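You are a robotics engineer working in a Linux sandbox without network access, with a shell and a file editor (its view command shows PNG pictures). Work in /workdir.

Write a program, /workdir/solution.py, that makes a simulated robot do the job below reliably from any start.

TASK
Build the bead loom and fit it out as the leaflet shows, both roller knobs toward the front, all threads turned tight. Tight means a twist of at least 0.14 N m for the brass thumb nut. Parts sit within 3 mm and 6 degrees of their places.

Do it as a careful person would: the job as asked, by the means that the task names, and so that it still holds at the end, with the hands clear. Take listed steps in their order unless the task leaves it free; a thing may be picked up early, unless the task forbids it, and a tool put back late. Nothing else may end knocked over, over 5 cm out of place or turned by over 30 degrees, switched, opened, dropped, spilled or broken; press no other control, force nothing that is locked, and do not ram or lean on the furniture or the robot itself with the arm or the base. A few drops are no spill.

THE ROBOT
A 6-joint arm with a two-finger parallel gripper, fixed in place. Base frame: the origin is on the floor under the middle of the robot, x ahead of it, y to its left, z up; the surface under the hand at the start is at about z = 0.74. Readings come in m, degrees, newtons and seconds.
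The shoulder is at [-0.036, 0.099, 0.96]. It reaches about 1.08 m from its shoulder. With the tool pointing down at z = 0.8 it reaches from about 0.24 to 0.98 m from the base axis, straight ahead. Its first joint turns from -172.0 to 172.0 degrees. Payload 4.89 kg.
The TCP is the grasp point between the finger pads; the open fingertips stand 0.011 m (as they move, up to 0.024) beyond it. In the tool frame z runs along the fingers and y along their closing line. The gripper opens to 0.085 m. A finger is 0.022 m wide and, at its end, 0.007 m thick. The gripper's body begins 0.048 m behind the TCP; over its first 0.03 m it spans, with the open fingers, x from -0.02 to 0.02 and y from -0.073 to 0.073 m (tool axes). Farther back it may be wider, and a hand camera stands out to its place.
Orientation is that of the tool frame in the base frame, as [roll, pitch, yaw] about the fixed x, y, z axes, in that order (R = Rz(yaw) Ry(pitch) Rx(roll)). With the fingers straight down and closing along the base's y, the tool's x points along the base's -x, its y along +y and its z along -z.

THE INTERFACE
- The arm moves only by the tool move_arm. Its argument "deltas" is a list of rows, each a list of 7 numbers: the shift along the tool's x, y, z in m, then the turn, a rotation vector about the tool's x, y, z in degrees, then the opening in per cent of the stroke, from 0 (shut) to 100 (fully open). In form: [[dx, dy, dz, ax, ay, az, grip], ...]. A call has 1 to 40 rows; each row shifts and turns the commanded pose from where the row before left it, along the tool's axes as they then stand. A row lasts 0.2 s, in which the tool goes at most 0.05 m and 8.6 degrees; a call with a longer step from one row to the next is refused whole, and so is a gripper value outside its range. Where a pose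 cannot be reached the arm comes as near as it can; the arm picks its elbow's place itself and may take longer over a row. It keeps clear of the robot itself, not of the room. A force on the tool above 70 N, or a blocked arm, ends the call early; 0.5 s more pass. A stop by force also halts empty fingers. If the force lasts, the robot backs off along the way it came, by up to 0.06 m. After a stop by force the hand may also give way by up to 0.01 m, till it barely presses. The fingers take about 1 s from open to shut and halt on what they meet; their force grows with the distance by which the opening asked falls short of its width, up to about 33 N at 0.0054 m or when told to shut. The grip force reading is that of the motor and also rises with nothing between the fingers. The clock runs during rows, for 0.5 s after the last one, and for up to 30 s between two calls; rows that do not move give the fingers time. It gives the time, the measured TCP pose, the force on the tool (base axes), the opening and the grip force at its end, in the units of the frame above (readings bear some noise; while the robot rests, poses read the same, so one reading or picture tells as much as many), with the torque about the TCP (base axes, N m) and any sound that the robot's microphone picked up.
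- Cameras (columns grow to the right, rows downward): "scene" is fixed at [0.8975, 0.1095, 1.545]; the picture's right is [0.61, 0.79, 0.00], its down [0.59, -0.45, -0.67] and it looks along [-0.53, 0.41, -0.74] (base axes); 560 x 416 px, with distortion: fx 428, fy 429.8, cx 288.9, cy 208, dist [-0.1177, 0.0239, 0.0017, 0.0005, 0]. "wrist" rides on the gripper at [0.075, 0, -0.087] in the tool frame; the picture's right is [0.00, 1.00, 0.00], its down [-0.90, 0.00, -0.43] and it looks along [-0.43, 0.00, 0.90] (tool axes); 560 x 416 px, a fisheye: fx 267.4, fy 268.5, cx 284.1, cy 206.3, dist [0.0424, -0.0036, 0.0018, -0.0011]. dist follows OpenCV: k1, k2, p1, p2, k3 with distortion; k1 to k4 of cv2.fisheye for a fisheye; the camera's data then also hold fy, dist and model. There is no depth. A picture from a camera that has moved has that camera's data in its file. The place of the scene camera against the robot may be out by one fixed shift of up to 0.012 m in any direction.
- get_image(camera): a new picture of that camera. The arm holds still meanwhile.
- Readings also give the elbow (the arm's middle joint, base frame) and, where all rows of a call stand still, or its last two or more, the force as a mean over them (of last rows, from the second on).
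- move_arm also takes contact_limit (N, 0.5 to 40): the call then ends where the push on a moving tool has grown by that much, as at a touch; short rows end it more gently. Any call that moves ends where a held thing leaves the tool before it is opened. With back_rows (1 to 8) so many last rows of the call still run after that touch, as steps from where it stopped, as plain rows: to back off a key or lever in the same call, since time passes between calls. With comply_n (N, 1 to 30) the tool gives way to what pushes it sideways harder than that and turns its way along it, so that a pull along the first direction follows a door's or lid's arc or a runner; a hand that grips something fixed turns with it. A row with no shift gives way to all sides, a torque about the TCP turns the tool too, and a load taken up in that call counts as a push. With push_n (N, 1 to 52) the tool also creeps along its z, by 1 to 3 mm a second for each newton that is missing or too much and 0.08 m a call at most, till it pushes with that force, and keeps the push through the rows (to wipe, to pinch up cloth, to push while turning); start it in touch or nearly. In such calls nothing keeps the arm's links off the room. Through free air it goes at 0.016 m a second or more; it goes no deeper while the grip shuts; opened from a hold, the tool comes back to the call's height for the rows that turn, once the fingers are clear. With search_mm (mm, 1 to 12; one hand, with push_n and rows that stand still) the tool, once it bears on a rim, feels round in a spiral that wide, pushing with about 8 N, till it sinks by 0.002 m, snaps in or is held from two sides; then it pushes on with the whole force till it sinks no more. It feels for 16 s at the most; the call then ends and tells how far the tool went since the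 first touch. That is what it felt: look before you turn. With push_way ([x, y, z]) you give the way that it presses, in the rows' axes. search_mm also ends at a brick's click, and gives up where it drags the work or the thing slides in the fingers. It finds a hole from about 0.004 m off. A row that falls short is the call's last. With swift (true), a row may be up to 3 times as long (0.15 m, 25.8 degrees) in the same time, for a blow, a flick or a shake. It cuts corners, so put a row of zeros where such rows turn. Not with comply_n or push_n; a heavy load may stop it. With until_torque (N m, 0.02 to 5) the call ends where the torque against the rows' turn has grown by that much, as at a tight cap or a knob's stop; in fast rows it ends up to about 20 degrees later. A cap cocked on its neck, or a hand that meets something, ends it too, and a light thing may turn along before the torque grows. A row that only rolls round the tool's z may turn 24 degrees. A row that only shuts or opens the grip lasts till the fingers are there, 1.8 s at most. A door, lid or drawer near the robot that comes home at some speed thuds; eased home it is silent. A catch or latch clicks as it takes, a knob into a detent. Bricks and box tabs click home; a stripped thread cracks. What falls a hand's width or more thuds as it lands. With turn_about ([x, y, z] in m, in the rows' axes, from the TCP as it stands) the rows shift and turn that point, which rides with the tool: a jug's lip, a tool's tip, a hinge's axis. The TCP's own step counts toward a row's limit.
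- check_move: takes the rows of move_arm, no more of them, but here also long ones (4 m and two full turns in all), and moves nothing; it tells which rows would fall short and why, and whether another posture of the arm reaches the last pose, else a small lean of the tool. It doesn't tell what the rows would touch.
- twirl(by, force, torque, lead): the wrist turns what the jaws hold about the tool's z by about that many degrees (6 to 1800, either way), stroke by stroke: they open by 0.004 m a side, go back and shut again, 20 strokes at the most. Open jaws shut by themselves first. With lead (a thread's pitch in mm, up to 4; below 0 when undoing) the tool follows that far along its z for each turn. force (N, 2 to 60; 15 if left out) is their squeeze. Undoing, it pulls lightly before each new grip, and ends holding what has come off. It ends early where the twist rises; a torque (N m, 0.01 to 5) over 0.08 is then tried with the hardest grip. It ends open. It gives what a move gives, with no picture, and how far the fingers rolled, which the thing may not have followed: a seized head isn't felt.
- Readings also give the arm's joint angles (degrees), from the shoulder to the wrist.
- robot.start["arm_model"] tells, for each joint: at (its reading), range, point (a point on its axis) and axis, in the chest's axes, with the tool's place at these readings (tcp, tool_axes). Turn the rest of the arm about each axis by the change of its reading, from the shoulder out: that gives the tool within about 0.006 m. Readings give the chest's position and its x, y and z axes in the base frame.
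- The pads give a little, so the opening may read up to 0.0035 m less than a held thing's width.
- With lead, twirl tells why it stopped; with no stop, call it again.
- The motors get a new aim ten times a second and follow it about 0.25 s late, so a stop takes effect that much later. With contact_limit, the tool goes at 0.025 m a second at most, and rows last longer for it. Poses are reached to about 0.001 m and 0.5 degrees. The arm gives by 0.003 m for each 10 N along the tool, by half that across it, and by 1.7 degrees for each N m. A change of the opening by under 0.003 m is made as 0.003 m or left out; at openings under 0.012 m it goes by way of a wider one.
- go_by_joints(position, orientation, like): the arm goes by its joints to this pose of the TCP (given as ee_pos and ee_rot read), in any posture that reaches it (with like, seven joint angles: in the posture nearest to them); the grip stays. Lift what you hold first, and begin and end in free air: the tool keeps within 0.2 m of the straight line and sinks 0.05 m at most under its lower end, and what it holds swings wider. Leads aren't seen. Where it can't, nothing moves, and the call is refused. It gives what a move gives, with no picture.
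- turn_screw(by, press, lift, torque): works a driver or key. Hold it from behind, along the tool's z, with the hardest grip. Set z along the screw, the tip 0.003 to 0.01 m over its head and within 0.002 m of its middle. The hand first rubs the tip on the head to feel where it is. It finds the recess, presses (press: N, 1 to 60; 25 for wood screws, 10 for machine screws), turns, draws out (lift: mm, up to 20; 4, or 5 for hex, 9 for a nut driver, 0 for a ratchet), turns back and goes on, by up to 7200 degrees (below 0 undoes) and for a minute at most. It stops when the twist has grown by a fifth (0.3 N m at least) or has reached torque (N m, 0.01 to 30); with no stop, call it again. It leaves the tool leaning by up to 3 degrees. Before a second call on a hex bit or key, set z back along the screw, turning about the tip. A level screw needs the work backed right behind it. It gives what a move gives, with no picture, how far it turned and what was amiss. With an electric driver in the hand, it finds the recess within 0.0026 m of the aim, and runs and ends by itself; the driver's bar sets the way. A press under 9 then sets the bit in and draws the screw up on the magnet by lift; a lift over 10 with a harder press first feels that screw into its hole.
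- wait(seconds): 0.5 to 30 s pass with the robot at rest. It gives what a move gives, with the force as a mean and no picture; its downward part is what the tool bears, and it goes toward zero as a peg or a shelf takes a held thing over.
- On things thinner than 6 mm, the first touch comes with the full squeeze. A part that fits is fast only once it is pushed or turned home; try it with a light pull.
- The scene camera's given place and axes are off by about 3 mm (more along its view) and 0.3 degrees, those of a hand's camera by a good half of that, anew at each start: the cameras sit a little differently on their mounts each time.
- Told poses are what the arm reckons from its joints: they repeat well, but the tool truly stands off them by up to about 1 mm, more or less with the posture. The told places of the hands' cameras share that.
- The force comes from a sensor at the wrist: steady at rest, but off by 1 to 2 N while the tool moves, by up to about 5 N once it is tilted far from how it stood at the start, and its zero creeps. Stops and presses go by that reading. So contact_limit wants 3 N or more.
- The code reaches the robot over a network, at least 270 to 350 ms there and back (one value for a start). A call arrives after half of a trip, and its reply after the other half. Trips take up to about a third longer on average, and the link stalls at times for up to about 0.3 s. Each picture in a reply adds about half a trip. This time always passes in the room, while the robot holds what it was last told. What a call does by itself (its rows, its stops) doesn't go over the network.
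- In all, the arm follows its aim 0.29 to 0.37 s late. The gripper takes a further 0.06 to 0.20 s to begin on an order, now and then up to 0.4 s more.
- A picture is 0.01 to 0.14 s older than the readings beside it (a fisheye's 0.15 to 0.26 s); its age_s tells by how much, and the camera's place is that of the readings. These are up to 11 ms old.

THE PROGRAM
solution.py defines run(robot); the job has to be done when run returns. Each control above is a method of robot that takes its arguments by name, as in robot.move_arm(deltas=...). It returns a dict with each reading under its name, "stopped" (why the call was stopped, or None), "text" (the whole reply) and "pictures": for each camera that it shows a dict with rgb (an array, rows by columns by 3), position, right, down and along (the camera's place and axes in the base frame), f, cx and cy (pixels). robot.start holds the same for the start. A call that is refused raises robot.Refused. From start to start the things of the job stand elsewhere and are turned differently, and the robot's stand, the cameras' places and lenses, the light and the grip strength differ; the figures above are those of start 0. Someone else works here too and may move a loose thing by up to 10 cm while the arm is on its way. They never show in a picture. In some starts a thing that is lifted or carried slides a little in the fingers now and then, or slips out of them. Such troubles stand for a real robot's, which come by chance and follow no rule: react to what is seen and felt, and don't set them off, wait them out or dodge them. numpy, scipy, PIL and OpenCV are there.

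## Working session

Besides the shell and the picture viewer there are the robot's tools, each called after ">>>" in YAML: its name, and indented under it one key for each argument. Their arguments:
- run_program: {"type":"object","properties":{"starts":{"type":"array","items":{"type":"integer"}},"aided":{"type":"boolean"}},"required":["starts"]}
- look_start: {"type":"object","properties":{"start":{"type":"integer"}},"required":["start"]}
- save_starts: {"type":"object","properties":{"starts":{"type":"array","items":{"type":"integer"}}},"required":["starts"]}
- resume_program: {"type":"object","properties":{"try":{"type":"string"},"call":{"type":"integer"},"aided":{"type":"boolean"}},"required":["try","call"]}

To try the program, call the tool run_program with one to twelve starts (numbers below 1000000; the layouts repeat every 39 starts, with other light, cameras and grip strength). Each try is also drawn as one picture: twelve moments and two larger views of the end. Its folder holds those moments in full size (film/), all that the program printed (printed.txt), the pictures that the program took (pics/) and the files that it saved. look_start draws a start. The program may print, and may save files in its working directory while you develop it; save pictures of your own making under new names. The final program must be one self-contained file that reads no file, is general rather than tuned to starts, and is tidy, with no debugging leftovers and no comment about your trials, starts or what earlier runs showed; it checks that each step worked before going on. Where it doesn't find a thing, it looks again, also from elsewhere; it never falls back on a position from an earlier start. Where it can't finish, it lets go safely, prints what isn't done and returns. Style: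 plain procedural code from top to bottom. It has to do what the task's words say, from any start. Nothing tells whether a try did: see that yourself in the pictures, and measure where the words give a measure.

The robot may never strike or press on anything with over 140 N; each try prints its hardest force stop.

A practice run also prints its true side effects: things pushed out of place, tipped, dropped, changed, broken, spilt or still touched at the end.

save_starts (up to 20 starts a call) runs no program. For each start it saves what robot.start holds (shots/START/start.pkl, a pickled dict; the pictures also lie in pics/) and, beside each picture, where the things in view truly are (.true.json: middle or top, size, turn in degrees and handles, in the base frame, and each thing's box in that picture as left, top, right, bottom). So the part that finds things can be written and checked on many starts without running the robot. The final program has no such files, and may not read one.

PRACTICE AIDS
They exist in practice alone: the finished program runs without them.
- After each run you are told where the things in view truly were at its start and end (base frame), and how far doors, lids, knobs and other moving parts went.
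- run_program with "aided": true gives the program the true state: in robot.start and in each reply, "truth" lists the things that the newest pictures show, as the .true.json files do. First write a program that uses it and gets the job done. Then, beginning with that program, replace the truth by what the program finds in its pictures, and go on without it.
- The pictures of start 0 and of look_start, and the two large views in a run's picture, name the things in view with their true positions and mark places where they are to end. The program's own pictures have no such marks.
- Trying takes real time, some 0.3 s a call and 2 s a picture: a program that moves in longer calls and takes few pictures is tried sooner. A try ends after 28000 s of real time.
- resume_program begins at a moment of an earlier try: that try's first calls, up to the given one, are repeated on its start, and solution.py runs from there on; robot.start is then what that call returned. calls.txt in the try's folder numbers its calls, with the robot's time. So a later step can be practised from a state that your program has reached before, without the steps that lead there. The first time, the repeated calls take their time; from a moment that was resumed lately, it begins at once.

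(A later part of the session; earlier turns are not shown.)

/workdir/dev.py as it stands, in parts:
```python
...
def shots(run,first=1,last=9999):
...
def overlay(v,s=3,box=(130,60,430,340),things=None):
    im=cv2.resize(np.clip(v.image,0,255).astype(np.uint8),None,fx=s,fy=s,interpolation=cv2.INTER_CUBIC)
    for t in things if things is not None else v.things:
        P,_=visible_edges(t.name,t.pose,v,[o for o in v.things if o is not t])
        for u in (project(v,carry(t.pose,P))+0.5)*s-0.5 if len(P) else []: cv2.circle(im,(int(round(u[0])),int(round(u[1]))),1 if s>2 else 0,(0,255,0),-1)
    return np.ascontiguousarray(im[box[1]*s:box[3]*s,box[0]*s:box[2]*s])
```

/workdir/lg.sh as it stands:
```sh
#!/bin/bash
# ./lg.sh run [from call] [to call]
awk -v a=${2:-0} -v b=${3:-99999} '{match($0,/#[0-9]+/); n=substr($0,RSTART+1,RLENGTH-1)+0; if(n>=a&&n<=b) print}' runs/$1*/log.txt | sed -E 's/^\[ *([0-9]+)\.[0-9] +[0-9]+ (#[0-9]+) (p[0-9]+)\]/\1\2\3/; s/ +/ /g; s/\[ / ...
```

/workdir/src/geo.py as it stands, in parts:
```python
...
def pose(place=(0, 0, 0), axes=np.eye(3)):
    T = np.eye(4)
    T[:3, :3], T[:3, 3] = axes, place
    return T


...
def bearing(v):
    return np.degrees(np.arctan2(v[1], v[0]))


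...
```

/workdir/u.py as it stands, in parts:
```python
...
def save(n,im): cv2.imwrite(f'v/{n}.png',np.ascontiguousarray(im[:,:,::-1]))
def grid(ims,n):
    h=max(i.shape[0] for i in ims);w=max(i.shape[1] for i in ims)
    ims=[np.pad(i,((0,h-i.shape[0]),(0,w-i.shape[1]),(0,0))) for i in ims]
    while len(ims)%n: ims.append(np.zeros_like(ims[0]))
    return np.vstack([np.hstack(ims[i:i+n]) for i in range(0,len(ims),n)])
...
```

```bash
cd /workdir && cat src/grip.py src/look.py
```

```text
# ---------------------------------------------------------------- planning grasps

def pinch(closing, width, across, at=(0, 0, 0)):
    """Two opposite faces of a part: a frame between them with y across, their distance and half sizes."""
    return pose(np.array(at) * MM) @ swing(Y, closing), width * MM, np.array(across) * MM / 2


def round_pinches(width, length, middle=0):
    return [(shift(z=middle * MM) @ turn(Z, a), width * MM, np.array([4, length]) * MM / 2) for a in range(0, 180, 15)]


PINCHES = {
    "cheek": [pinch(Y, 18, (57, 63)), pinch(X, 57, (18, 63)), pinch(Z, 63, (57, 18))],
    "bridge": [pinch(X, 20, (64, 12), (-16.5, 0, 0)), pinch(Z, 12, (20, 64), (-16.5, 0, 0))]
              + [pinch(Y, 17.5, (32, 12), (10, y, 0)) for y in (-42.25, 42.25)]
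              + [pinch(X, 53, (17.5, 12), (0, y, 0)) for y in (-42.25, 42.25)],
    "comb": [pinch(X, 6, (48, 22)), pinch(Y, 48, (6, 22)), pinch(Z, 22, (6, 48))],
    "roller": round_pinches(24, 54, -5),
    "tin": round_pinches(45.5, 26),
    "needle case": round_pinches(14.5, 60),
    "red spool": round_pinches(26, 36),
    "blue spool": round_pinches(26, 36),
    "nut": round_pinches(22, 10, 2),
}
PAD = np.array([(x, 0, -z) for x in np.arange(-10.5, 11) for z in np.arange(0.5, 26)]) * MM
PAD_WORTH = np.minimum(np.minimum(0.011 - np.abs(PAD[:, 0]), -PAD[:, 2]) / 0.003, 1)
OFFSETS = np.array([0, -4, 4, -8, 8, -12, 12, -18, 18]) * MM
TIP_SPARE, RELEASE, APPROACH, HOVER = 0.0015, 0.004, 0.04, 0.008


def grasps(thing, goal, place):
    """Ways to grip a thing where it lies and hold it at a goal; in a seat (`place`) the tool stands straight.

    Each is (merit, the tool's pose in the thing's axes, the width gripped); the best come first.
    """
    found, depths, straight = [], np.arange(0.003, 0.0245, 0.0005), place is not None
    floor = carry(goal, SHAPES[thing.name].points)[:, 2].min() + (place.sunk if straight else 0)
    for (frame, width, half), pitch, side in itertools.product(PINCHES[thing.name], range(0, 360, 15), (0, 180)):
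        A = frame @ turn(Y, pitch) @ turn(Z, side)
        here, there = thing.pose @ A, goal @ A
        leans = np.array([angle(here[:3, 2], -Z), angle(there[:3, 2], -Z)])
        if leans.max() > 68 or abs(here[2, 1]) > 0.45 or abs(there[2, 1]) > 0.3:
            continue
        if straight and (leans[1] > 2 or width > 0.046):
            continue
        to_face = inverse(frame) @ A
        entry = np.abs(to_face[[0, 2], 2]) @ half
        tip = np.array([(x, y * (width / 2 + d), 0) for x in (-0.011, 0.011) for y in (-1, 1) for d in (0, 0.012)])
        for offset in OFFSETS[np.abs(OFFSETS) < (half[0] / 3 if straight else 1)]:
            tips = np.c_[0 * depths + offset, 0 * depths, depths - entry]
            corners = carry(here, tips[:, None] + tip)
            spare = np.minimum(corners[..., 2] - ground(corners), carry(there, tips[:, None] + tip)[..., 2] - floor)
            for end in tips[np.cumprod(spare.min(1) > (TIP_SPARE if straight else TIP_SPARE / 2)) > 0][::-4][:5]:
                pad = carry(to_face, PAD + end)
                touch = PAD_WORTH * np.all(np.abs(pad[:, [0, 2]]) < half, 1)
                if touch.sum() > 6:
                    lever = np.linalg.norm(carry(frame, touch @ pad / touch.sum())[:2])
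                    merit = np.log(min(touch.sum(), 300)) - lever / 0.025 - width / 0.1 - np.sum((leans / 60) ** 2) \
                        - 3 * abs(here[2, 1]) - 3 * abs(there[2, 1]) - abs(offset) / 0.1
                    found.append((merit, A @ pose(end - fingertip(width) * Z), width))
    return sorted(found, key=lambda f: -f[0])


def backed_off(T, length):
    """A tool pose drawn back as nearly upward as the fingers can slide along what they straddle."""
    return pose(length * unit(Z - T[2, 1] * T[:3, 1])) @ T


def room_to_work(T, width, slack, rise, points):
    """The hand's room at a pose, open and shut, if the arm can reach it from above; else none."""
    joints = posture(T) if hand_room(T, width, points[:0]) > TIP_SPARE / 3 else None
    above = None if joints is None else posture(backed_off(T, rise))
    if above is None or abs(joints[5] - above[5]) > 1:
        return -1
    stages = [(T, width)] + [(backed_off(T, length), width + 2 * slack) for length in (0, 0.02)]
    beside = min(room(P, hand_blocks(gap), points, False) for P, gap in stages)
    return min(beside, room(T, WRIST_BLOCKS, points) - 0.005)


def plan_transfer(thing, goals, place=None, sequel=None):
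    """The best way to take a thing to one of these goals, which differ only in place and heading.

    place: the seat that the goals are in, if any.
    sequel: a test that the thing must pass once it is at the goal.
    """
    points, own = obstacles(thing), carry(thing.pose, SHAPES[thing.name].points)
    rise = max(APPROACH, place.ledges[0] + HOVER if place else 0)
    best, failures, verdicts = None, 0, {}
    for merit, grasp, width in grasps(thing, goals[0], place) if goals else []:
        if best and merit < best.merit + 0.05 or failures > 25 or time.process_time() > world.deadline:
            break
        T = thing.pose @ grasp
        merit -= 1.5 * sum(distance(T, P) < 0.01 and abs(T[:3, 1] @ P[:3, 1]) > 0.95 for P in world.failed_grips)
        options = [(merit - cost - max(0, 0.005 - space) / 0.004, slack) for slack, cost in ((0.007, 0), (0.004, 0.25))
                   for space in [room_to_work(T, width, slack, APPROACH, points)] if space > 0.0015]
        if not options or room(T, hand_blocks(width + 0.004), own, False) < MM:
            continue
        merit, slack = max(options)
        failures += 1
        for rank, goal in enumerate(goals):
            if best and merit - 0.002 * rank < best.merit + 0.05 or time.process_time() > world.deadline:
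                break
            space = room_to_work(goal @ grasp, width, RELEASE, rise, points) if verdicts.get(rank, True) else 0
            total = merit - 0.002 * rank - max(0, 0.005 - space) / 0.004
            if space > 0.0015 and (not best or total > best.merit):
                if rank not in verdicts:
                    verdicts[rank] = not sequel or supposing(thing, goal, sequel)
                if verdicts[rank]:
                    best = Record(merit=total, grasp=grasp, width=width, slack=slack, goal=goal)
    return best


def supposing(thing, T, test):
    """The outcome of a test on a thing, supposing that it lay at this pose."""
    actual, thing.pose = thing.pose, T
    outcome = bool(test(thing))
    thing.pose = actual
    return outcome


def resting_places(thing, up):
    """Poses, with this axis up, on free and level places of the table or a tray; the handiest first."""
    T = swing(up, Z)
    body = carry(T, SHAPES[thing.name].edges)
    spots = work_area(0.12, 0.012)
    spots = spots[[cv2.pointPolygonTest(world.table, tuple(s[:2]), True) > 0.015 for s in spots]]
    spots[:, 2] = ground(spots)
    points = obstacles(thing)
    tree = cKDTree(points[points[:, 2] > TABLE + 0.0095, :2])
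    reach = np.linalg.norm(spots[:, :2] - arm.pivots[0][:2], axis=1)
    merit = np.minimum(tree.query(spots[:, :2])[0], 0.08) - 0.3 * np.maximum(np.abs(reach - 0.56) - 0.12, 0) \
        - 0.02 * np.linalg.norm(spots - thing.pose[:3, 3], axis=1)
    chosen, goals = [], []
    for spot in spots[np.argsort(-merit)]:
        if len(chosen) < 8 and spot[2] < TABLE + 0.012 and all(np.linalg.norm(spot - s) > 0.035 for s in chosen):
            count = len(goals)
            for heading in range(0, 360, 20):
                P = pose(spot - body[:, 2].min() * Z) @ turn(Z, heading)
                rim = carry(P, body[::3] + 0.007 * unit(body[::3] * [1, 1, 0]))
                if np.all(np.abs(ground(rim) - spot[2]) < MM) and tree.query(rim[:, :2])[0].min() > 0.006:
                    goals.append(P @ T)
            chosen += [spot] * (len(goals) > count)
    return goals


def plan_set_down(thing, ups, sequel=None):
    """The best way to put a thing on a free place with one of these axes up, the first if it can be."""
    for up in ups:
        plan = plan_transfer(thing, resting_places(thing, up), sequel=sequel)
        if plan:
            return plan
    return None


# ---------------------------------------------------------------- looking round

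def snap():
    """A view from where the hand is; its pose is also the finest reading of the tool's."""
    view = as_view(arm.robot.get_image(camera="wrist")["pictures"]["wrist"], arm.gap)
    arm.pose = view.tool
    record(view)  # dev
    return view


def look_from(tools):
    """Views from those of these tool poses that the arm can get to, the nearest first."""
    views, arm.grip = [], 100
    left = [(T, joints_for(T)) for T in tools if T is not None]
    while left:
        efforts = [np.linalg.norm((joints - arm.joints) * [3, 3, 3, 1, 1, 1]) for _, joints in left]
        try:
            travel(left.pop(int(np.argmin(efforts)))[0])
            views.append(snap())
        except Setback as setback:
            print("A view was left out:", setback)
    return views


def look_round(place, height, count):
    """Views from evenly spread sides, with the hand over a place."""
    first = bearing(outward(pose(place))) + 90 / count
    return look_from([within_reach(upright(*place[:2], height, first + 360 * k / count)) for k in range(count)])


def look_over(places, height, times):
    """Views from this height that show each of the places (x, y, z) so often, from different sides."""
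    step = max(0.03, np.ptp(places[:, :2], axis=0).max() / 16)
    spots = lattice((places.min(0) + places.max(0)) / 2, np.ptp(places[:, :2], axis=0).max() / 2 + 0.24, step)
    spots = spots[cdist(spots, places[:, :2]).min(1) < 0.24]
    tools = np.array([upright(0, 0, height, facing) for facing in range(0, 360, 30)])
    tools = np.vstack([shift(*spot) @ tools for spot in spots])
    leaning = [nudged(T, np.r_[0, 0, 0, 0.4 * np.cross(outward(T), Z)]) for T in tools if 0.9 < np.hypot(*T[:2, 3]) < 1.1]
    tools = np.vstack([tools, np.reshape(leaning, (-1, 4, 4))])
    eyes = tools @ MOUNT
    rays = places - eyes[:, None, :3, 3]
    local = unit(rays @ eyes[:, :3, :3])
    worth = in_sight(world.sample_view, carry(world.sample_view.pose, local)) * local[..., 2] * unit(rays)[..., 2] ** 2
    rays, wanted, chosen, points = unit(rays), np.full(len(places), 0.55 * times), [], obstacles()
    gains = np.minimum(worth, wanted).sum(1)
    while gains.max() > 0.02 * len(places) * min(1, 100 / len(places)):
        best = gains.argmax()
        if posture(tools[best]) is None or hand_room(tools[best], STROKE, points) < 0.015:
            gains[best] = worth[best] = 0
            continue
        chosen.append(tools[best])
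        wanted = np.maximum(wanted - np.minimum(worth[best], 0.6), 0)
        apart = np.linalg.norm(rays - rays[best], axis=2) / 0.6
        worth = worth * np.where(worth[best] > 0, np.minimum(apart, 1), 1)
        gains = np.minimum(worth, wanted).sum(1)
    return look_from(chosen)


def raised_points(views):
    """Points well above the table, from features that two of the views share."""
    sift, features, points = cv2.SIFT_create(contrastThreshold=0.02), [], []
    for view in views:
        pixels = overhead_pixels(view)
        grey = np.clip(sample(view.image[..., 1], pixels), 0, 255).astype(np.uint8)
        keys, codes = sift.detectAndCompute(grey, cv2.erode(sample(view.free, pixels), np.ones((9, 9))))
        rays = unit(np.c_[(np.array([k.pt for k in keys]) - CANVAS / 2) / CANVAS_FOCUS, -np.ones(len(keys))])
        features.append((view.pose[:3, 3], rays, codes))
    for (p, rays_p, codes_p), (q, rays_q, codes_q) in itertools.combinations(features, 2):
        for match, second in cv2.BFMatcher().knnMatch(codes_p, codes_q, k=2):
            a, b = rays_p[match.queryIdx], rays_q[match.trainIdx]
            if match.distance < 0.8 * second.distance and angle(a, b) > 4:
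                s, t, miss = np.linalg.solve(np.c_[a, -b, unit(np.cross(a, b))], q - p)
                if abs(miss) < 0.003 and TABLE + 0.025 < (p + s * a)[2] < 1.1:
                    points.append(p + s * a)
    points = np.reshape(points, (-1, 3))
    return points[np.sum(cdist(points, points) < 0.03, 1) > 4]


def leaflet_sheet(points):
    """Points all over the standing A3 leaflet, with a margin, given some of its features; or None."""
    points = points[points[:, 2] > TABLE + 0.05]
    best = points[:0]
    for a, b, c in np.random.default_rng(0).choice(points, (500, 3)) if len(points) else []:
        normal = unit(np.cross(b - a, c - a))
        on = points[np.abs((points - a) @ normal) < 0.006]
        if 0.1 < abs(normal[2]) < 0.8 and len(on) > len(best):
            best = on
    if len(best) < 25 or np.ptp(best[:, 2]) < 0.08:
        return None
    middle = best.mean(0)
    normal = np.linalg.svd(best - middle, full_matrices=False)[2][2]
    normal *= np.sign(normal[2])
    along = unit(np.cross(Z, normal))
    up = np.cross(normal, along)
    left, right = np.percentile((best - middle) @ along, [1, 99])
    foot = middle + up * (TABLE - middle[2]) / up[2] + 0.008 * normal
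    return np.array([foot + u * along + v * up for v in np.arange(0, 0.32, 0.012)
                     for u in np.arange(min(left, right - 0.42) - 0.01, max(right, left + 0.42) + 0.02, 0.012)])


def find_bed():
    """Find the bed from high up, first where the hand is and then from elsewhere."""
    views = []
    for place in [arm.pose[:3, 3]] + [carry(turn(Z, b), 0.6 * X) for b in (40, -20, 90, -60)]:
        views += look_round(place, HIGH, 3)
        world.sample_view = views[0]
        for bed in search("bed", views, lattice(0 * X, 1.0, 0.008), 2, []):
            calibrate([bed], views)
            bed = examine("bed", bed.pose, views, [])
            log("bed", round(bed.score, 2), bed.pose[:3, 3])  # dev
            if bed.score > 0.45:
                return bed, views
            remount(np.eye(4), views)
    raise Setback("the bed was not found")


def outline_table():
    """Mark what is surely table top, and what is surely free of walls."""
    corners = np.vstack([carry(t.pose, SHAPES[t.name].edges) for t in world.things if t.name in BOARDS])
    world.table = cv2.convexHull(corners[:, :2].astype(np.float32))
    world.fence = cv2.convexHull(np.vstack([corners, 0 * X])[:, :2].astype(np.float32))


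def survey_table():
    """Find bed, trays and leaflet, and learn how the camera sits on the hand."""
    bed, views = find_bed()
    world.things, world.bed, place = [bed], bed, bed.pose[:3, 3]
    for away in (0.0, 0.12, -0.12):
        views += look_round(place + away * outward(bed.pose), HIGH, 6)
        bed.pose = search("bed", views[-6:], lattice(place, 0.12, 0.008), 1, [])[0].pose
        calibrate([bed], views[-6:])
        remount(world.mount_error, views)
        trays = [t for t in search("tray", views, lattice(place, 0.55, 0.008), 2, [bed]) if t.score > 0.25]
        raised = raised_points(views)
        sheet = leaflet_sheet(raised)
        log("trays", [round(t.score, 2) for t in trays], "raised", len(raised), sheet is None or len(sheet))  # dev
        if len(trays) == 2 and sheet is not None:
            break
    else:
        raise Setback("the trays or the leaflet were not found")
    world.things += trays
    world.tall = sheet
    world.raised = raised  # dev
    outline_table()
    near = look_round(bed.pose[:3, 3], 0.91, 5)
    calibrate([bed], views[-6:] + near)
    bed.pose = examine("bed", bed.pose, near, []).pose
    log("mount", difference(np.eye(4), world.mount_error) * 1e3, bed.pose[:3, 3], bearing(bed.pose[:3, 0]))  # dev
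    return near


def work_area(margin, step):
    """Places on the table within a margin of the bed and the trays, short of the leaflet."""
    places = lattice(world.bed.pose[:3, 3], 0.6 + margin, step)
    spots = np.c_[places, np.full(len(places), TABLE + 0.015)]
    boards = [depth_outside(SHAPES[t.name].solids[0], carry(inverse(t.pose), spots))
              for t in world.things if t.name in BOARDS]
    spots = spots[np.min(boards, 0) < margin]
    return spots[cKDTree(world.tall[:, :2]).query(spots[:, :2])[0] > 0.012]
```

```bash
cd /workdir && ls runs | tail -12; ls runs/020_start40; grep -n "SETBACK\|CHECKPOINT" runs/020_start40/log.txt | cut -c1-120
```

```text
015_start19
016_start19
017_start19
018_start19
019_start19
020_start40
020_start41
020_start42
020_start43
020_start45
020_start47
020_start48
calls.txt
film
film.png
log.txt
pics
printed.txt
shots.pkl
solution.py
state104.pkl
state163.pkl
state176.pkl
state190.pkl
state203.pkl
state225.pkl
state237.pkl
state250.pkl
state262.pkl
state285.pkl
state322.pkl
state336.pkl
state350.pkl
state498.pkl
state532.pkl
state614.pkl
state64.pkl
state76.pkl
state89.pkl
19:[ 147.8   552 #64 p28] CHECKPOINT 0 rss 443 cpu 76
28:[ 210.7   742 #76 p31] CHECKPOINT 1 rss 443 cpu 79
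38:[ 239.5   841 #89 p34] CHECKPOINT 2 rss 443 cpu 80
50:[ 276.8   986 #104 p37] CHECKPOINT 3 rss 443 cpu 80
55:[ 308.9  1074 #115 p42] SETBACK the red spool is not where it was
76:[ 438.0  1428 #163 p55] CHECKPOINT 4 rss 443 cpu 100
87:[ 474.2  1546 #176 p58] CHECKPOINT 5 rss 443 cpu 101
99:[ 514.2  1713 #190 p61] CHECKPOINT 6 rss 443 cpu 102
109:[ 550.3  1864 #203 p64] CHECKPOINT 7 rss 443 cpu 103
129:[ 605.8  2247 #225 p67] CHECKPOINT 8 rss 443 cpu 104
140:[ 635.3  2354 #237 p70] CHECKPOINT 9 rss 443 cpu 105
151:[ 675.0  2463 #250 p73] CHECKPOINT 10 rss 443 cpu 106
161:[ 703.1  2567 #262 p76] CHECKPOINT 11 rss 443 cpu 107
175:[ 774.9  2811 #285 p83] CHECKPOINT 12 rss 443 cpu 125
200:[ 897.1  4495 #322 p87] CHECKPOINT 13 rss 443 cpu 129
211:[ 936.6  4641 #336 p90] CHECKPOINT 14 rss 443 cpu 131
223:[ 964.9  4761 #350 p93] CHECKPOINT 15 rss 443 cpu 132
239:[1050.5  4991 #378 p101] SETBACK the nut met something on its way down
242:[1058.8  5023 #383 p102] SETBACK in free_hand the nut met something on its way down
245:[1066.8  5050 #388 p103] SETBACK in free_hand the nut met something on its way down
258:[1200.5  5400 #433 p117] SETBACK the nut met something on its way down
261:[1208.6  5430 #438 p118] SETBACK in free_hand the nut met something on its way down
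264:[1216.6  5457 #443 p119] SETBACK in free_hand the nut met something on its way down
290:[1358.7  6178 #498 p134] CHECKPOINT 16 rss 443 cpu 175
309:[1475.0  6710 #532 p145] CHECKPOINT 17 rss 443 cpu 212
313:[1482.0  6728 #535 p146] SETBACK the comb is not where it was
335:[1679.4  7336 #614 p176] CHECKPOINT 18 rss 448 cpu 239
```

```bash
cd /workdir && ./lg.sh 020_start40 105 130; echo ...; ./lg.sh 020_start40 350 620
```

```text
299#113p41 close red spool [.6064 .6065] [.1292 -.0655 .0607] 90
299#113p41 PLAN False red spool [.5217 .3558 .753 ] 2.62 .026 [12.1982 . 12.1982] lean 45 45 [.5788 .5317 .7657]
308#115p42 pick red spool .0 [-2.3 -1.4 . . . 1.8]
308#115p42 SETBACK the red spool is not where it was
334#126p45 off aim [.7 1.4 -1.7 -4.1 3.7 -1.7]
335#128p46 refit red spool .02 [7.371 -18.1872 28.3842]
335#128p46 found red spool .53 [.4754 .3227 .753 ] 90
335#128p46 PLAN False red spool [.4754 .3227 .753 ] 1.19 .026 [18.9473 5.0769 6.7063] lean 33 60 [.4828 .5077 .7577]
...
964#350p93 loom .71 [.1 .3 -. . -.1 -2. ]
964#350p93 seated nut .54 [.1 -. .7 -4.6 14.2 . ]
964#350p93 CHECKPOINT 15 rss 443 cpu 132
964#350p93 PLAN False nut [.5409 .4314 .7506] 3.44 .022 [13.8364 . 2. ] lean 0 0 [.5054 .4714 .7506]
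983#355p95 off aim [-.2 .4 -2.3 8.4 2.9 1.7]
987#359p97 close nut [.5414 .5422] [.3598 -.3251 .355 ] 93
987#359p97 PLAN False nut [.5412 .4311 .7509] 3.44 .022 [13.8364 . 2. ] lean 3 0 [.5054 .4714 .7506]
998#361p98 pick nut .52 [.1 .3 -. . .2 .8]
998#361p98 twins [.52 .3 ]
1003#363p98 gap .0209 .022 [-.5 -.2 .3 -1.9 -2.6 -.6]
1018#367p99 hold nut [.6 .26 .23 .19 .23 .16 .31 .36 .59 .33 .31 .31 .61 .62] [-.4 -.1 -.2 -.1 .8 -.2]
1022#368p99 down [.1 -.3 .6 -3. -4.1 -5. ]
1026#370p99 PLAN False nut [.5054 .4714 .7506] 1.68 .022 [16.2458 . 15.9983] lean 30 60 [.5054 .4714 .7469]
1034#372p100 pick nut .59 [.4 .1 . .2 . -5.6]
1034#372p100 twins [.59 .36]
1040#374p100 gap .0211 .022 [-. .1 .3 3.3 .6 3.8]
1047#377p101 hold nut [.48 .48 .15 .21 .2 .17 .55 .56 .55 .55 .23 .24 .47 .43] [-. -.1 . .1 -.7 . ]
1050#378p101 down [.1 -.2 9.2 -1.8 2.6 -.4]
1050#378p101 SETBACK the nut met something on its way down
1055#382p102 hold nut [.48 .48 .15 .2 .21 .17 .55 .55 .54 .55 .24 .26 .47 .42] [-. -. . . -.7 . ]
1058#383p102 down [-.1 -.1 9.2 5.2 -1.5 1.5]
1058#383p102 SETBACK in free_hand the nut met something on its way down
1063#387p103 hold nut [.49 .48 .16 .2 .21 .16 .55 .56 .55 .55 .24 .25 .46 .43] [-. -. . . -.7 . ]
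1066#388p103 down [.1 .3 9.5 -1.9 -2.2 -.4]
1066#388p103 SETBACK in free_hand the nut met something on its way down
1108#403p106 off aim [2.5 -1.7 1.4 3.2 1.3 -6.2]
1110#405p107 review loom .71 [.8 -.3 -.1 . -.1 -.3]
1110#405p107 seat nut [. . .] [-.8 -1.2 -.9 .6 19.2 2227.2]
1132#414p111 found nut .48 [.5189 .4746 .751 ] 99
1132#414p111 PLAN False nut [.5189 .4746 .751 ] .53 .022 [16.4658 . 18.4658] lean 54 45 [.1702 .471 .755 ]
1159#423p115 close nut [.5529 .5503] [.7928 -.0218 .7038] 93
1159#423p115 PLAN False nut [.5197 .4746 .7517] 1.85 .022 [15.3797 . 15.4983] lean 33 60 [.5182 .483 .7469]
1178#426p116 pick nut .41 [.2 .1 . .1 -.3 -1.9]
1178#426p116 twins [.41 .21]
1184#428p116 gap .0216 .022 [-.4 -.6 .4 -7.3 -1. 1. ]
1197#432p117 hold nut [.5 .5 .22 .22 .17 .16 .57 .58 .59 .6 .53 .56 .59 .56] [.1 -.2 .1 . .4 -.1]
1200#433p117 down [.1 -.3 8.2 -1.7 -2.1 .3]
1200#433p117 SETBACK the nut met something on its way down
1205#437p118 hold nut [.5 .51 .21 .22 .2 .16 .58 .59 .6 .6 .53 .55 .6 .58] [-. -.1 .1 -. .3 -. ]
1208#438p118 down [.2 .5 8.1 -1.4 -1.9 .3]
1208#438p118 SETBACK in free_hand the nut met something on its way down
1213#442p119 hold nut [.5 .5 .22 .22 .16 .18 .57 .58 .59 .6 .53 .55 .59 .57] [-. -. .1 -. .3 -.1]
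1216#443p119 down [.5 .4 8.3 .6 2.2 -.4]
1216#443p119 SETBACK in free_hand the nut met something on its way down
1249#455p121 off aim [1. -.7 2.1 -.5 5.5 .7]
1254#459p123 review loom .71 [-.2 -. -.1 . . . ]
1254#459p123 seat nut [. . .] [-1.2 -2.8 7.6 .9 105.9 2277.6]
1270#467p127 found nut .58 [.514 .4837 .7469] 0
1270#467p127 PLAN True nut [.514 .4837 .7469] 3.11 .022 [-. . 20.8364] lean 0 0 [.3387 .56 .8373]
1293#475p131 close nut [.6372 .6366] [.3522 -.3742 .6939] 3
1293#475p131 PLAN True nut [.5143 .4833 .7476] 3.1 .022 [-. . 20.8364] lean 3 0 [.3387 .56 .8373]
1309#478p132 pick nut .57 [-.2 .1 -. .3 .1 -1.5]
1309#478p132 twins [.58 .44]
1315#480p132 gap .0211 .022 [-.3 -.5 -1.1 -1. -.1 4.3]
1325#483p133 hold nut [.52 .54 .25 .27 .15 .2 .3 .56 .58 .58 .22 .22 .57 .53] [-.2 -.2 -.2 -.1 .7 -. ]
1325#483p133 loom .71 [-.2 -.2 .1 .1 . -1.1]
1330#485p133 lowered [-.3 . 4.6 3.9 -5.7 -.2] [.9, .0, -.4]
1333#486p133 lowered [-.5 .2 4.4 -2.1 -.8 -.2] [.9, .6, -.8]
1335#487p133 lowered [.4 -.3 4.7 2.1 6.9 5.1] [1.2, .4, -.7]
1337#488p133 lowered [-.2 .5 5.3 -3. -3. -5.4] [.7, .4, .7]
1339#489p133 lowered [-.3 -.3 4.9 2.8 5.3 5.1] [1.2, .8, -1.0]
1342#490p133 lowered [.7 .4 5.3 -2.2 -4.7 -1.9] [1.3, .8, -.1]
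1344#491p133 lowered [-.9 .5 5.6 1.1 .6 -3.7] [1.0, .9, -.2]
1347#492p133 lowered [.2 -.9 4.5 1.1 .7 3.3] [1.1, .6, -.6]
1349#493p133 lowered [.4 .5 5.4 1. .7 -3.7] [1.2, .5, .5]
1351#494p133 lowered [-.4 . 5. -2.8 .9 1.6] [.6, .8, .0]
1354#495p133 lowered [.2 -.1 .2 1.1 .7 3.3] [1.4, .4, -.7]
1358#498p134 loom .69 [-.4 -.6 -. .1 . 2.8]
1358#498p134 seated nut .63 [.2 -.1 .9 -4.4 -5.8 -. ]
1358#498p134 CHECKPOINT 16 rss 443 cpu 175
1358#498p134 PLAN False comb [.8359 .4904 .7499] 1.09 .048 [20.1116 -. 3.1411] lean 4 45 [.5174 .4942 .743 ]
1386#499p134 off aim [-.7 -1.7 1.2 2.6 -4.5 -3.5]
1402#507p138 close comb [.4751 .2785] [.8364 4.0494 -5.8514] 57
1402#507p138 PLAN False comb [.8269 .4899 .7468] 1.27 .006 [. -29.4283 26.9712] lean 30 30 [.5174 .4942 .751 ]
1435#515p141 off aim [.5 .7 1.8 -5.7 2.8 7. ]
1436#517p142 close comb [.3723 .3712] [-.8511 .2268 2.8119] 1
1436#517p142 PLAN True comb [.8261 .4901 .7497] 3.63 .006 [-. . 28.5456] lean 1 0 [.2997 .5419 .8344]
1444#519p143 pick comb .46 [.3 .1 -. .1 -. 2.8]
1449#521p143 gap .006 .006 [-.1 -. .5 -.5 -2.2 -6.8]
1457#524p144 hold comb [.5 .43 .38 .32 .43 .4 .59 .59 .6 .45 .18 .18 .46 .43] [-.1 -.1 -. .4 -.2 -.5]
1457#524p144 loom .68 [-. -.3 -.1 .5 .2 1.9]
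1457#524p144 host .59 [.1 -.4 . . . -3.1]
1463#526p144 lowered [.5 1.4 5.3 -3.8 .5 -1.2] [.9, -.3, .4]
1465#527p144 lowered [.2 .7 4.2 3.9 -3.7 -1.2] [1.2, .0, .4]
1467#528p144 lowered [.5 -.4 4.7 .5 8.1 -4.8] [1.5, .1, .0]
1471#529p144 lowered [.2 .5 -1.4 -3.8 .5 4. ] [.9, -.1, .5]
1475#532p145 loom .68 [-.4 .3 -. .1 -. 2.6]
1475#532p145 seated comb .61 [-.3 -.5 1.2 13.4 -16.7 -6. ]
1475#532p145 CHECKPOINT 17 rss 443 cpu 212
1475#532p145 PLAN False comb [.8367 .4945 .744 ] 2.4 .048 [15.5154 -. 15.5154] lean 13 45 [.517 .4942 .751 ]
1480#533p145 off aim [-.6 -1.1 2.1 4.2 -4.6 .5]
1482#535p146 pick comb .01 [.3 4.2 . . . -107.7]
1482#535p146 SETBACK the comb is not where it was
1511#548p150 refit comb .0 [. . .]
1511#548p150 found comb
1534#557p154 off aim [-1.1 2. 1.2 -. -3.5 -7. ]
1576#578p164 off aim [.6 -1.6 -1.1 -5.4 1.1 -1.7]
1604#588p168 off aim [-.2 .2 2.2 3.7 -4.1 -. ]
1605#590p169 found comb .41 [.5654 .4733 .7591] 0
1605#590p169 PLAN True comb [.5654 .4733 .7591] 5.03 .006 [-. . 24.5456] lean 0 0 [.3753 .3743 .8337]
1623#591p169 off aim [.6 -.4 -3.7 -3.5 7. 3.5]
1638#599p173 close comb [.6252 .625 ] [-.2364 .4009 -.0429] 0
1638#599p173 PLAN True comb [.5652 .4737 .7591] 5.03 .006 [-. . 24.5456] lean 0 0 [.3753 .3743 .8337]
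1651#601p174 pick comb .57 [.4 .4 . -.2 .1 -11.4]
1656#603p174 gap .006 .006 [-.3 .7 -.5 3.1 2. -1.4]
1663#605p174 off aim [-1.3 1.6 -.9 4.1 -3.5 -3.9]
1665#607p175 hold comb [.54 .55 .46 .35 .39 .38 .56 .59 .59 .55 .17 .19 .58 .42] [-.1 -. -.1 .3 -.4 -.2]
1665#607p175 loom .73 [.5 .6 .2 . -.2 -2.4]
1665#607p175 host .58 [-.7 -. . -.1 -. -6.3]
1669#609p175 lowered [.5 .2 6.8 -3.8 .5 5. ] [1.0, -.1, .4]
1672#610p175 lowered [.1 -.3 6.7 8.1 3.8 -5.4] [1.0, -.2, .3]
1675#611p175 lowered [-.3 -.1 .1 -4.5 2.1 -.2] [1.1, .0, .9]
1679#614p176 loom .71 [-.2 .2 .1 . -.1 -. ]
1679#614p176 seated comb .64 [-.4 -.2 1.2 5.9 -14.4 .1]
1679#614p176 CHECKPOINT 18 rss 448 cpu 239
```

```bash
cd /workdir && cat dev.py u.py stub.py; sed -n 370,384p runs/020_start40/calls.txt | cut -c1-250
```

```text
import pickle,sys,time,glob,json,os
os.environ.setdefault('OPENBLAS_NUM_THREADS','1')
for _f in open('/workdir/src/ORDER').read().split()+['devlog']: exec(compile(open(f'/workdir/src/{_f}.py').read(),f'src/{_f}.py','exec'))
np.set_printoptions(precision=3,suppress=True,linewidth=170)
from u import save,grid,L,W,flow
NM={'bead loom bed':'bed','loom cheek':'cheek','loom bridge':'bridge','warp roller':'roller','warp comb':'comb','red thread spool':'red spool','blue thread spool':'blue spool','yellow needle case':'needle case','seed bead tin':'tin','brass thumb nut':'nut'}
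def draw(v,things,s=3,crop=True,gain=1.0,pad=8):
    im=cv2.resize(np.clip(v.image*gain*(0.7+0.3*(v.free>0))[...,None],0,255).astype(np.uint8),None,fx=s,fy=s,interpolation=cv2.INTER_CUBIC);al=[]
    for t in things:
        P,_=outline(SHAPES[t.name],carry(inverse(t.pose),v.pose[:3,3]));uv=(project(v,carry(t.pose,P))+0.5)*s-0.5;al.append(uv)
        for u in uv: cv2.circle(im,(int(round(u[0])),int(round(u[1]))),0 if s<3 else 1,(0,255,0),-1)
    if crop:
        a=np.vstack(al);lo=np.maximum(a.min(0)-pad*s,0).astype(int);hi=np.maximum(a.max(0)+pad*s,lo+5).astype(int);im=im[lo[1]:hi[1],lo[0]:hi[0]]
    return np.ascontiguousarray(im)
def data(f):
    tr,out,t=L(f);V=[]
    for tag,c,r in out:
        c['rgb']=cv2.imdecode(c['rgb'],1);v=as_view(c,r['finger_gap']);v.tag=tag;V.append(v)
    return tr,V
def centre(t): return carry(t.pose,np.array([0,0,{'bed':.031,'roller':-.007}.get(t.name,0)]))
def versus(t,tr):
    c=[x for x in tr if NM.get(x['name'])==t.name];tilt=angle(t.pose[:3,2],Z)
    if not c: return f'{t.name} {t.score:.2f} z{t.pose[2,3]*1e3:.0f} t{tilt:.0f}',False
    x=min(c,key=lambda x:np.linalg.norm(centre(t)-x['centre']));d=np.linalg.norm(centre(t)-x['centre'])*1e3;tt=x['tilt']
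    if t.name=='roller': tilt=abs(tilt-90)
    if t.name in('nut','red spool','blue spool'): tilt=min(tilt,180-tilt);tt=min(tt,180-tt)
    if t.name=='nut' and d>15: return f'nut {t.score:.2f} z{t.pose[2,3]*1e3:.0f} t{tilt:.0f}',False
    yaw=(bearing(t.pose[:3,0])-x['yaw']+180)%360-180 if t.name in('bed','cheek','bridge') and tt<30 else 0
    bad=d>4 or abs(tilt-tt)>8 or abs(yaw)>5
    return f"{'**' if bad else ''}{t.name} {t.score:.2f} d{d:.1f}"+(f" t{tilt:.0f}/{tt}" if max(tilt,tt)>3 else '')+(f' yaw{yaw:.0f}' if abs(yaw)>2 else ''),bad
def load_survey(f):
    tr,shots,world.mount_error,th,world.tall,world.raised=L(f);V=[]
    for c,gap,tag in shots:
        c=dict(c);c['rgb']=cv2.imdecode(c['rgb'],1);v=as_view(c,gap);v.tag=tag;V.append(v)
    world.things=[Record(name=n,pose=T,score=1) for n,T in th];world.bed=world.things[0];world.sample_view=V[0]
    return tr,V
def plan_map(V=(),k=900,extra=()):
    c=world.bed.pose[:2,3];im=np.full((k,k,3),255,np.uint8);f=lambda p:((p[...,:2]-c)*[1,-1]*k/1.3+k/2).astype(int)
    for p in f(world.tall): cv2.circle(im,tuple(p),1,(200,200,255),-1)
    for p in f(getattr(world,'raised',np.zeros((0,3)))): cv2.circle(im,tuple(p),1,(255,0,255),-1)
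    for t in world.things:
        for p in f(carry(t.pose,SHAPES[t.name].edges)): cv2.circle(im,tuple(p),0,(0,0,0),-1)
    for v in V: cv2.arrowedLine(im,tuple(f(v.pose[:3,3])),tuple(f(v.tool[:3,3])),(255,0,0),1)
    cv2.circle(im,tuple(f(np.array([.06,0]))),8,(0,128,0),2)
    return im
def load_scene(f):
    tr,shots,world.mount_error,th,world.tall,world.raised=L(f+'/survey.pkl')
    world.things=[Record(name=n,pose=T,score=s) for n,T,s in L(f+'/things.pkl')];world.bed=world.things[0]
    st=L(f"shots/{int(f.split('start')[1])%39}/start.pkl");learn_arm(st);note(st);outline_table()
    c=dict(shots[0][0]);c['rgb']=cv2.imdecode(c['rgb'],1);world.sample_view=as_view(c,0.085)
    return tr
def shots(run,first=1,last=9999):
    f=open(glob.glob(f'runs/{run}*')[0]+'/shots.pkl','rb');out={};k=0
    while True:
        try: c,gap,n,err,things,held,truth=pickle.load(f)
        except EOFError: return out
        k+=1
        if first<=k<=last:
            world.mount_error=err;c=dict(c);c['rgb']=cv2.imdecode(c['rgb'],1);v=as_view(c,gap);v.n=n;v.gap=gap;v.truth=truth;v.err=err
            v.things=[Record(name=a,pose=T) for a,T in things];v.held=None
            if held: v.held=v.things[held[0]];v.hold=held[1];v.held.pose=v.tool@held[1]
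            out[k]=v
def overlay(v,s=3,box=(130,60,430,340),things=None):
    im=cv2.resize(np.clip(v.image,0,255).astype(np.uint8),None,fx=s,fy=s,interpolation=cv2.INTER_CUBIC)
    for t in things if things is not None else v.things:
        P,_=visible_edges(t.name,t.pose,v,[o for o in v.things if o is not t])
        for u in (project(v,carry(t.pose,P))+0.5)*s-0.5 if len(P) else []: cv2.circle(im,(int(round(u[0])),int(round(u[1]))),1 if s>2 else 0,(0,255,0),-1)
    return np.ascontiguousarray(im[box[1]*s:box[3]*s,box[0]*s:box[2]*s])
from base import *
def L(p): return pickle.load(open(p,'rb'))
def W(p): return L(p)['pictures']['wrist']
def ortho(c,O,U,V,w,h,res=0.0003):
    xs=(np.arange(int(w/res))+0.5)*res-w/2; ys=(np.arange(int(h/res))+0.5)*res-h/2
    P=np.asarray(O)+xs[None,:,None]*np.asarray(U,float)+ys[:,None,None]*np.asarray(V,float)
    uv=project(c,P).astype(np.float32)
    return cv2.remap(c['rgb'],uv[...,0],uv[...,1],cv2.INTER_CUBIC)
def save(n,im): cv2.imwrite(f'v/{n}.png',np.ascontiguousarray(im[:,:,::-1]))
def grid(ims,n):
    h=max(i.shape[0] for i in ims);w=max(i.shape[1] for i in ims)
    ims=[np.pad(i,((0,h-i.shape[0]),(0,w-i.shape[1]),(0,0))) for i in ims]
    while len(ims)%n: ims.append(np.zeros_like(ims[0]))
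    return np.vstack([np.hstack(ims[i:i+n]) for i in range(0,len(ims),n)])
def ruled(c,O,U,V,w,h,res,step=0.01,gain=1.0):
    im=np.clip(ortho(c,O,U,V,w,h,res)*gain,0,255).astype(np.uint8)
    H,Wd=im.shape[:2]
    for k in range(-30,31):
        x=int(round((k*step+w/2)/res)); y=int(round((k*step+h/2)/res))
        if 0<=x<Wd:
            im[::4,x]=(0,255,255); cv2.putText(im,str(int(round(k*step*1000))),(x+1,10),0,0.35,(255,0,0),1)
        if 0<=y<H:
            im[y,::4]=(0,255,255); cv2.putText(im,str(int(round(-k*step*1000))),(1,y-1),0,0.35,(255,0,0),1)
    return im
def rz(a): return Rot.from_euler('z',a,degrees=True).as_matrix()
def flow(ims,width=1500):
    rows=[[]]
    for i in ims:
        i=i[:,:width]
        if sum(k.shape[1]+2 for k in rows[-1])+i.shape[1]>width and rows[-1]: rows.append([])
        rows[-1].append(i)
    R=[np.hstack([np.pad(i,((0,max(k.shape[0] for k in r)-i.shape[0]+2),(0,2),(0,0))) for i in r]) for r in rows]
    w=max(r.shape[1] for r in R)
    return np.vstack([np.pad(r,((0,0),(0,w-r.shape[1]),(0,0))) for r in R])
"""logic run with ideal robot and ideal sight: python3 stub.py statefile [first seat] """
import os,sys; os.environ['STUB']='1'
from dev import *
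import dev
G=vars(dev)
class Fake:
    Refused=RuntimeError
    def __init__(s): s.T=arm.pose.copy(); s.j=np.degrees(arm.joints); s.gap=arm.gap; s.t=0; s.width=None; s.turned=0; s.calls=0
    def reply(s,stopped=None,tq=0):
        ja=np.zeros(7); ja[arm.used]=s.j
        return dict(ee_pos=s.T[:3,3].copy(),ee_rot=Rotation.from_matrix(s.T[:3,:3]).as_euler('xyz',degrees=True),stopped=stopped,finger_gap=s.gap,time=s.t,text='',contact_force=[0,0,0],torque=[0,0,tq],**{'joint angles':ja,'mean force':[0,0,0]})
    def move_arm(s,deltas,**o):
        assert 1<=len(deltas)<=40,len(deltas); s.t+=0.85; s.calls+=1
        for r in deltas:
            r=np.array(r,float); s.t+=0.2; assert 0<=r[6]<=100
            assert np.linalg.norm(r[:3])<=0.05 and (np.linalg.norm(r[3:6])<=8.6 or not r[:5].any() and abs(r[5])<=24),r
            s.T=s.T@nudged(np.eye(4),np.r_[r[:3],np.radians(r[3:6])]); s.gap=r[6]*STROKE/100 if r[6] or not s.width else s.width
            if not r[:5].any():
                s.j[5]+=r[5]; assert abs(s.j[5])<175,s.j
                if r[6]==0 and r[5]>0:
                    s.turned+=r[5]
                    if s.turned>2160: return s.reply('torque' if 'until_torque' in o else None,0.21)
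        j=joints_for(s.T)
        if j is None: print('   (no easy joints)',s.T[:3,3])
        else: s.j=np.degrees(j)
        return s.reply()
    def twirl(s,**k): s.t+=10; s.gap=s.width+0.008; return s.reply('tight',0.2)
    def wait(s,**k): return s.reply(None,0.21*(s.turned>2000))
def install():
    fake=arm.robot=Fake(); arm.aim=arm.pose; world.deadline=np.inf
    pick=G['pick_up']
    def pick_up(thing,plan): fake.width=plan.width; fake.turned=0; pick(thing,plan)
    def look_closely(thing): thing.studied=True
    def check_hold(view): track_load(); return 0.7
    def lower(T,ledges,first=()): move(T,pace=QUICK); return 0
    G.update(pick_up=pick_up,snap=lambda:world.sample_view,relocate=lambda t,*a,**k:(t.pose,.7),glimpse=lambda t,*a,**k:(t.pose,.7),check_hold=check_hold,
      check_neighbours=lambda *a:None,look_closely=look_closely,review=lambda *a,**k:None,review_loom=lambda *a:[],review_seat=lambda *a:None,lower=lower,checkpoint=lambda:None,verify_seat=lambda *a:True)
    full=G['log']
    G['log']=lambda *a: full(*a) if os.environ.get('V') or a[0] in('PLAN','SETBACK','SETBACK in free_hand','SLOW') else None
    return fake
def load(f):
    if f.endswith('.pkl'): dev._load(open(f,'rb').read()); world.deadline=np.inf
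    else:
        load_scene(f)
    for t in world.things: t.studied=getattr(t,'studied',False); t.doubted=False
    for t in loose_parts('nut') if f.startswith(('runs/010','runs/011')) else []:
        if angle(t.pose[:3,2],Z)<25: t.pose=pose([*t.pose[:2,3],ground(t.pose[None,:3,3])[0]+0.0069])
if __name__=='__main__':
    load(sys.argv[1]); fake=install(); t0=time.process_time()
    order=eval(sys.argv[2]) if len(sys.argv)>2 else SEATS
    try:
        for place in order:
            if not place.done:
                if os.environ.get('DUMP'): open(f"so/{os.environ['DUMP']}_{SEATS.index(place)}.pkl",'wb').write(dev._state())
                fill(place)
        print('RESULT ok',sys.argv[1],round(fake.t),'s',fake.calls,'calls',round(time.process_time()-t0),'cpu')
    except Setback as e: print('RESULT FAIL',sys.argv[1],e,missing(),round(time.process_time()-t0),'cpu')
370 1026.1 s move_arm
371 1034.9 s move_arm
372 1035.2 s get_image
373 1038.6 s move_arm
374 1040.4 s move_arm
375 1042.4 s move_arm
376 1047.8 s move_arm
377 1048.1 s get_image
378 1050.5 s move_arm
379 1051.7 s move_arm
380 1053.8 s move_arm
381 1055.8 s move_arm
382 1056.3 s get_image
383 1058.8 s move_arm
384 1059.9 s move_arm
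```

```bash
cd /workdir && cat > t32.py <<'E'
from dev import *
S=shots('020_start40',101,102)
v=S[101]
print(v.tool, v.hold)
for t in v.things: print(t.name,t.pose[:3,3],round(bearing(t.pose[:3,0])))
save('a',grid([overlay(v,2,(0,0,560,416))],1))
E
python3 t32.py; ls runs/020_start40/film; tail -30 runs/020_start40/printed.txt
```

```text
[[-0.4996  0.0006 -0.8663  0.5217]
 [ 0.0011  1.      0.0001  0.4708]
 [ 0.8663 -0.0009 -0.4996  0.7882]
 [ 0.      0.      0.      1.    ]] [[-0.5029  0.      0.8644 -0.0054]
 [ 0.      1.      0.      0.    ]
 [-0.8644  0.     -0.5029  0.0223]
 [ 0.      0.      0.      1.    ]]
bed [0.3374 0.4594 0.7603] 114
tray [0.666  0.4446 0.744 ] 0
tray [0.0882 0.4468 0.7441] 0
comb block [0.7267 0.3851 0.7519] 0
roller [0.387 0.349 0.806] -54
roller [0.2877 0.5695 0.8065] -64
chocks [0.6471 0.3928 0.7601] -90
chocks [0.5903 0.3926 0.7599] -90
bridge [0.293  0.5582 0.8245] 114
cheek [0.4199 0.3781 0.7865] -66
cheek [0.255  0.5405 0.787 ] 114
cheek [0.3435 0.3437 0.7865] -66
cheek [0.331  0.5748 0.787 ] 114
tin [0.3602 0.4696 0.7673] 114
blue spool [0.2973 0.4413 0.7783] 114
needle case [0.2784 0.4833 0.7774] 114
ring [0.6823 0.5452 0.778 ] 117
nut [0.2615 0.5259 0.8438] 114
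nut [0.3369 0.3581 0.837 ] 114
nut [0.4135 0.3925 0.8433] 114
comb [0.8269 0.4899 0.7468] -4
comb [0.8359 0.4904 0.7499] -7
red spool [0.3161 0.3993 0.7781] 114
bridge [0.3819 0.3603 0.824 ] -66
nut [0.5051 0.4708 0.7723] 0
00_0s.png
01_51s.png
02_104s.png
03_186s.png
04_268s.png
05_373s.png
06_581s.png
07_805s.png
08_1052s.png
09_1240s.png
10_1460s.png
11_1703s.png
Setback: the red spool is not where it was
Setback: the nut met something on its way down
Setback: the nut met something on its way down
Setback: the nut met something on its way down
Setback: the nut met something on its way down
Setback: the nut met something on its way down
Setback: the nut met something on its way down
Setback: the comb is not where it was
The loom is built.
```

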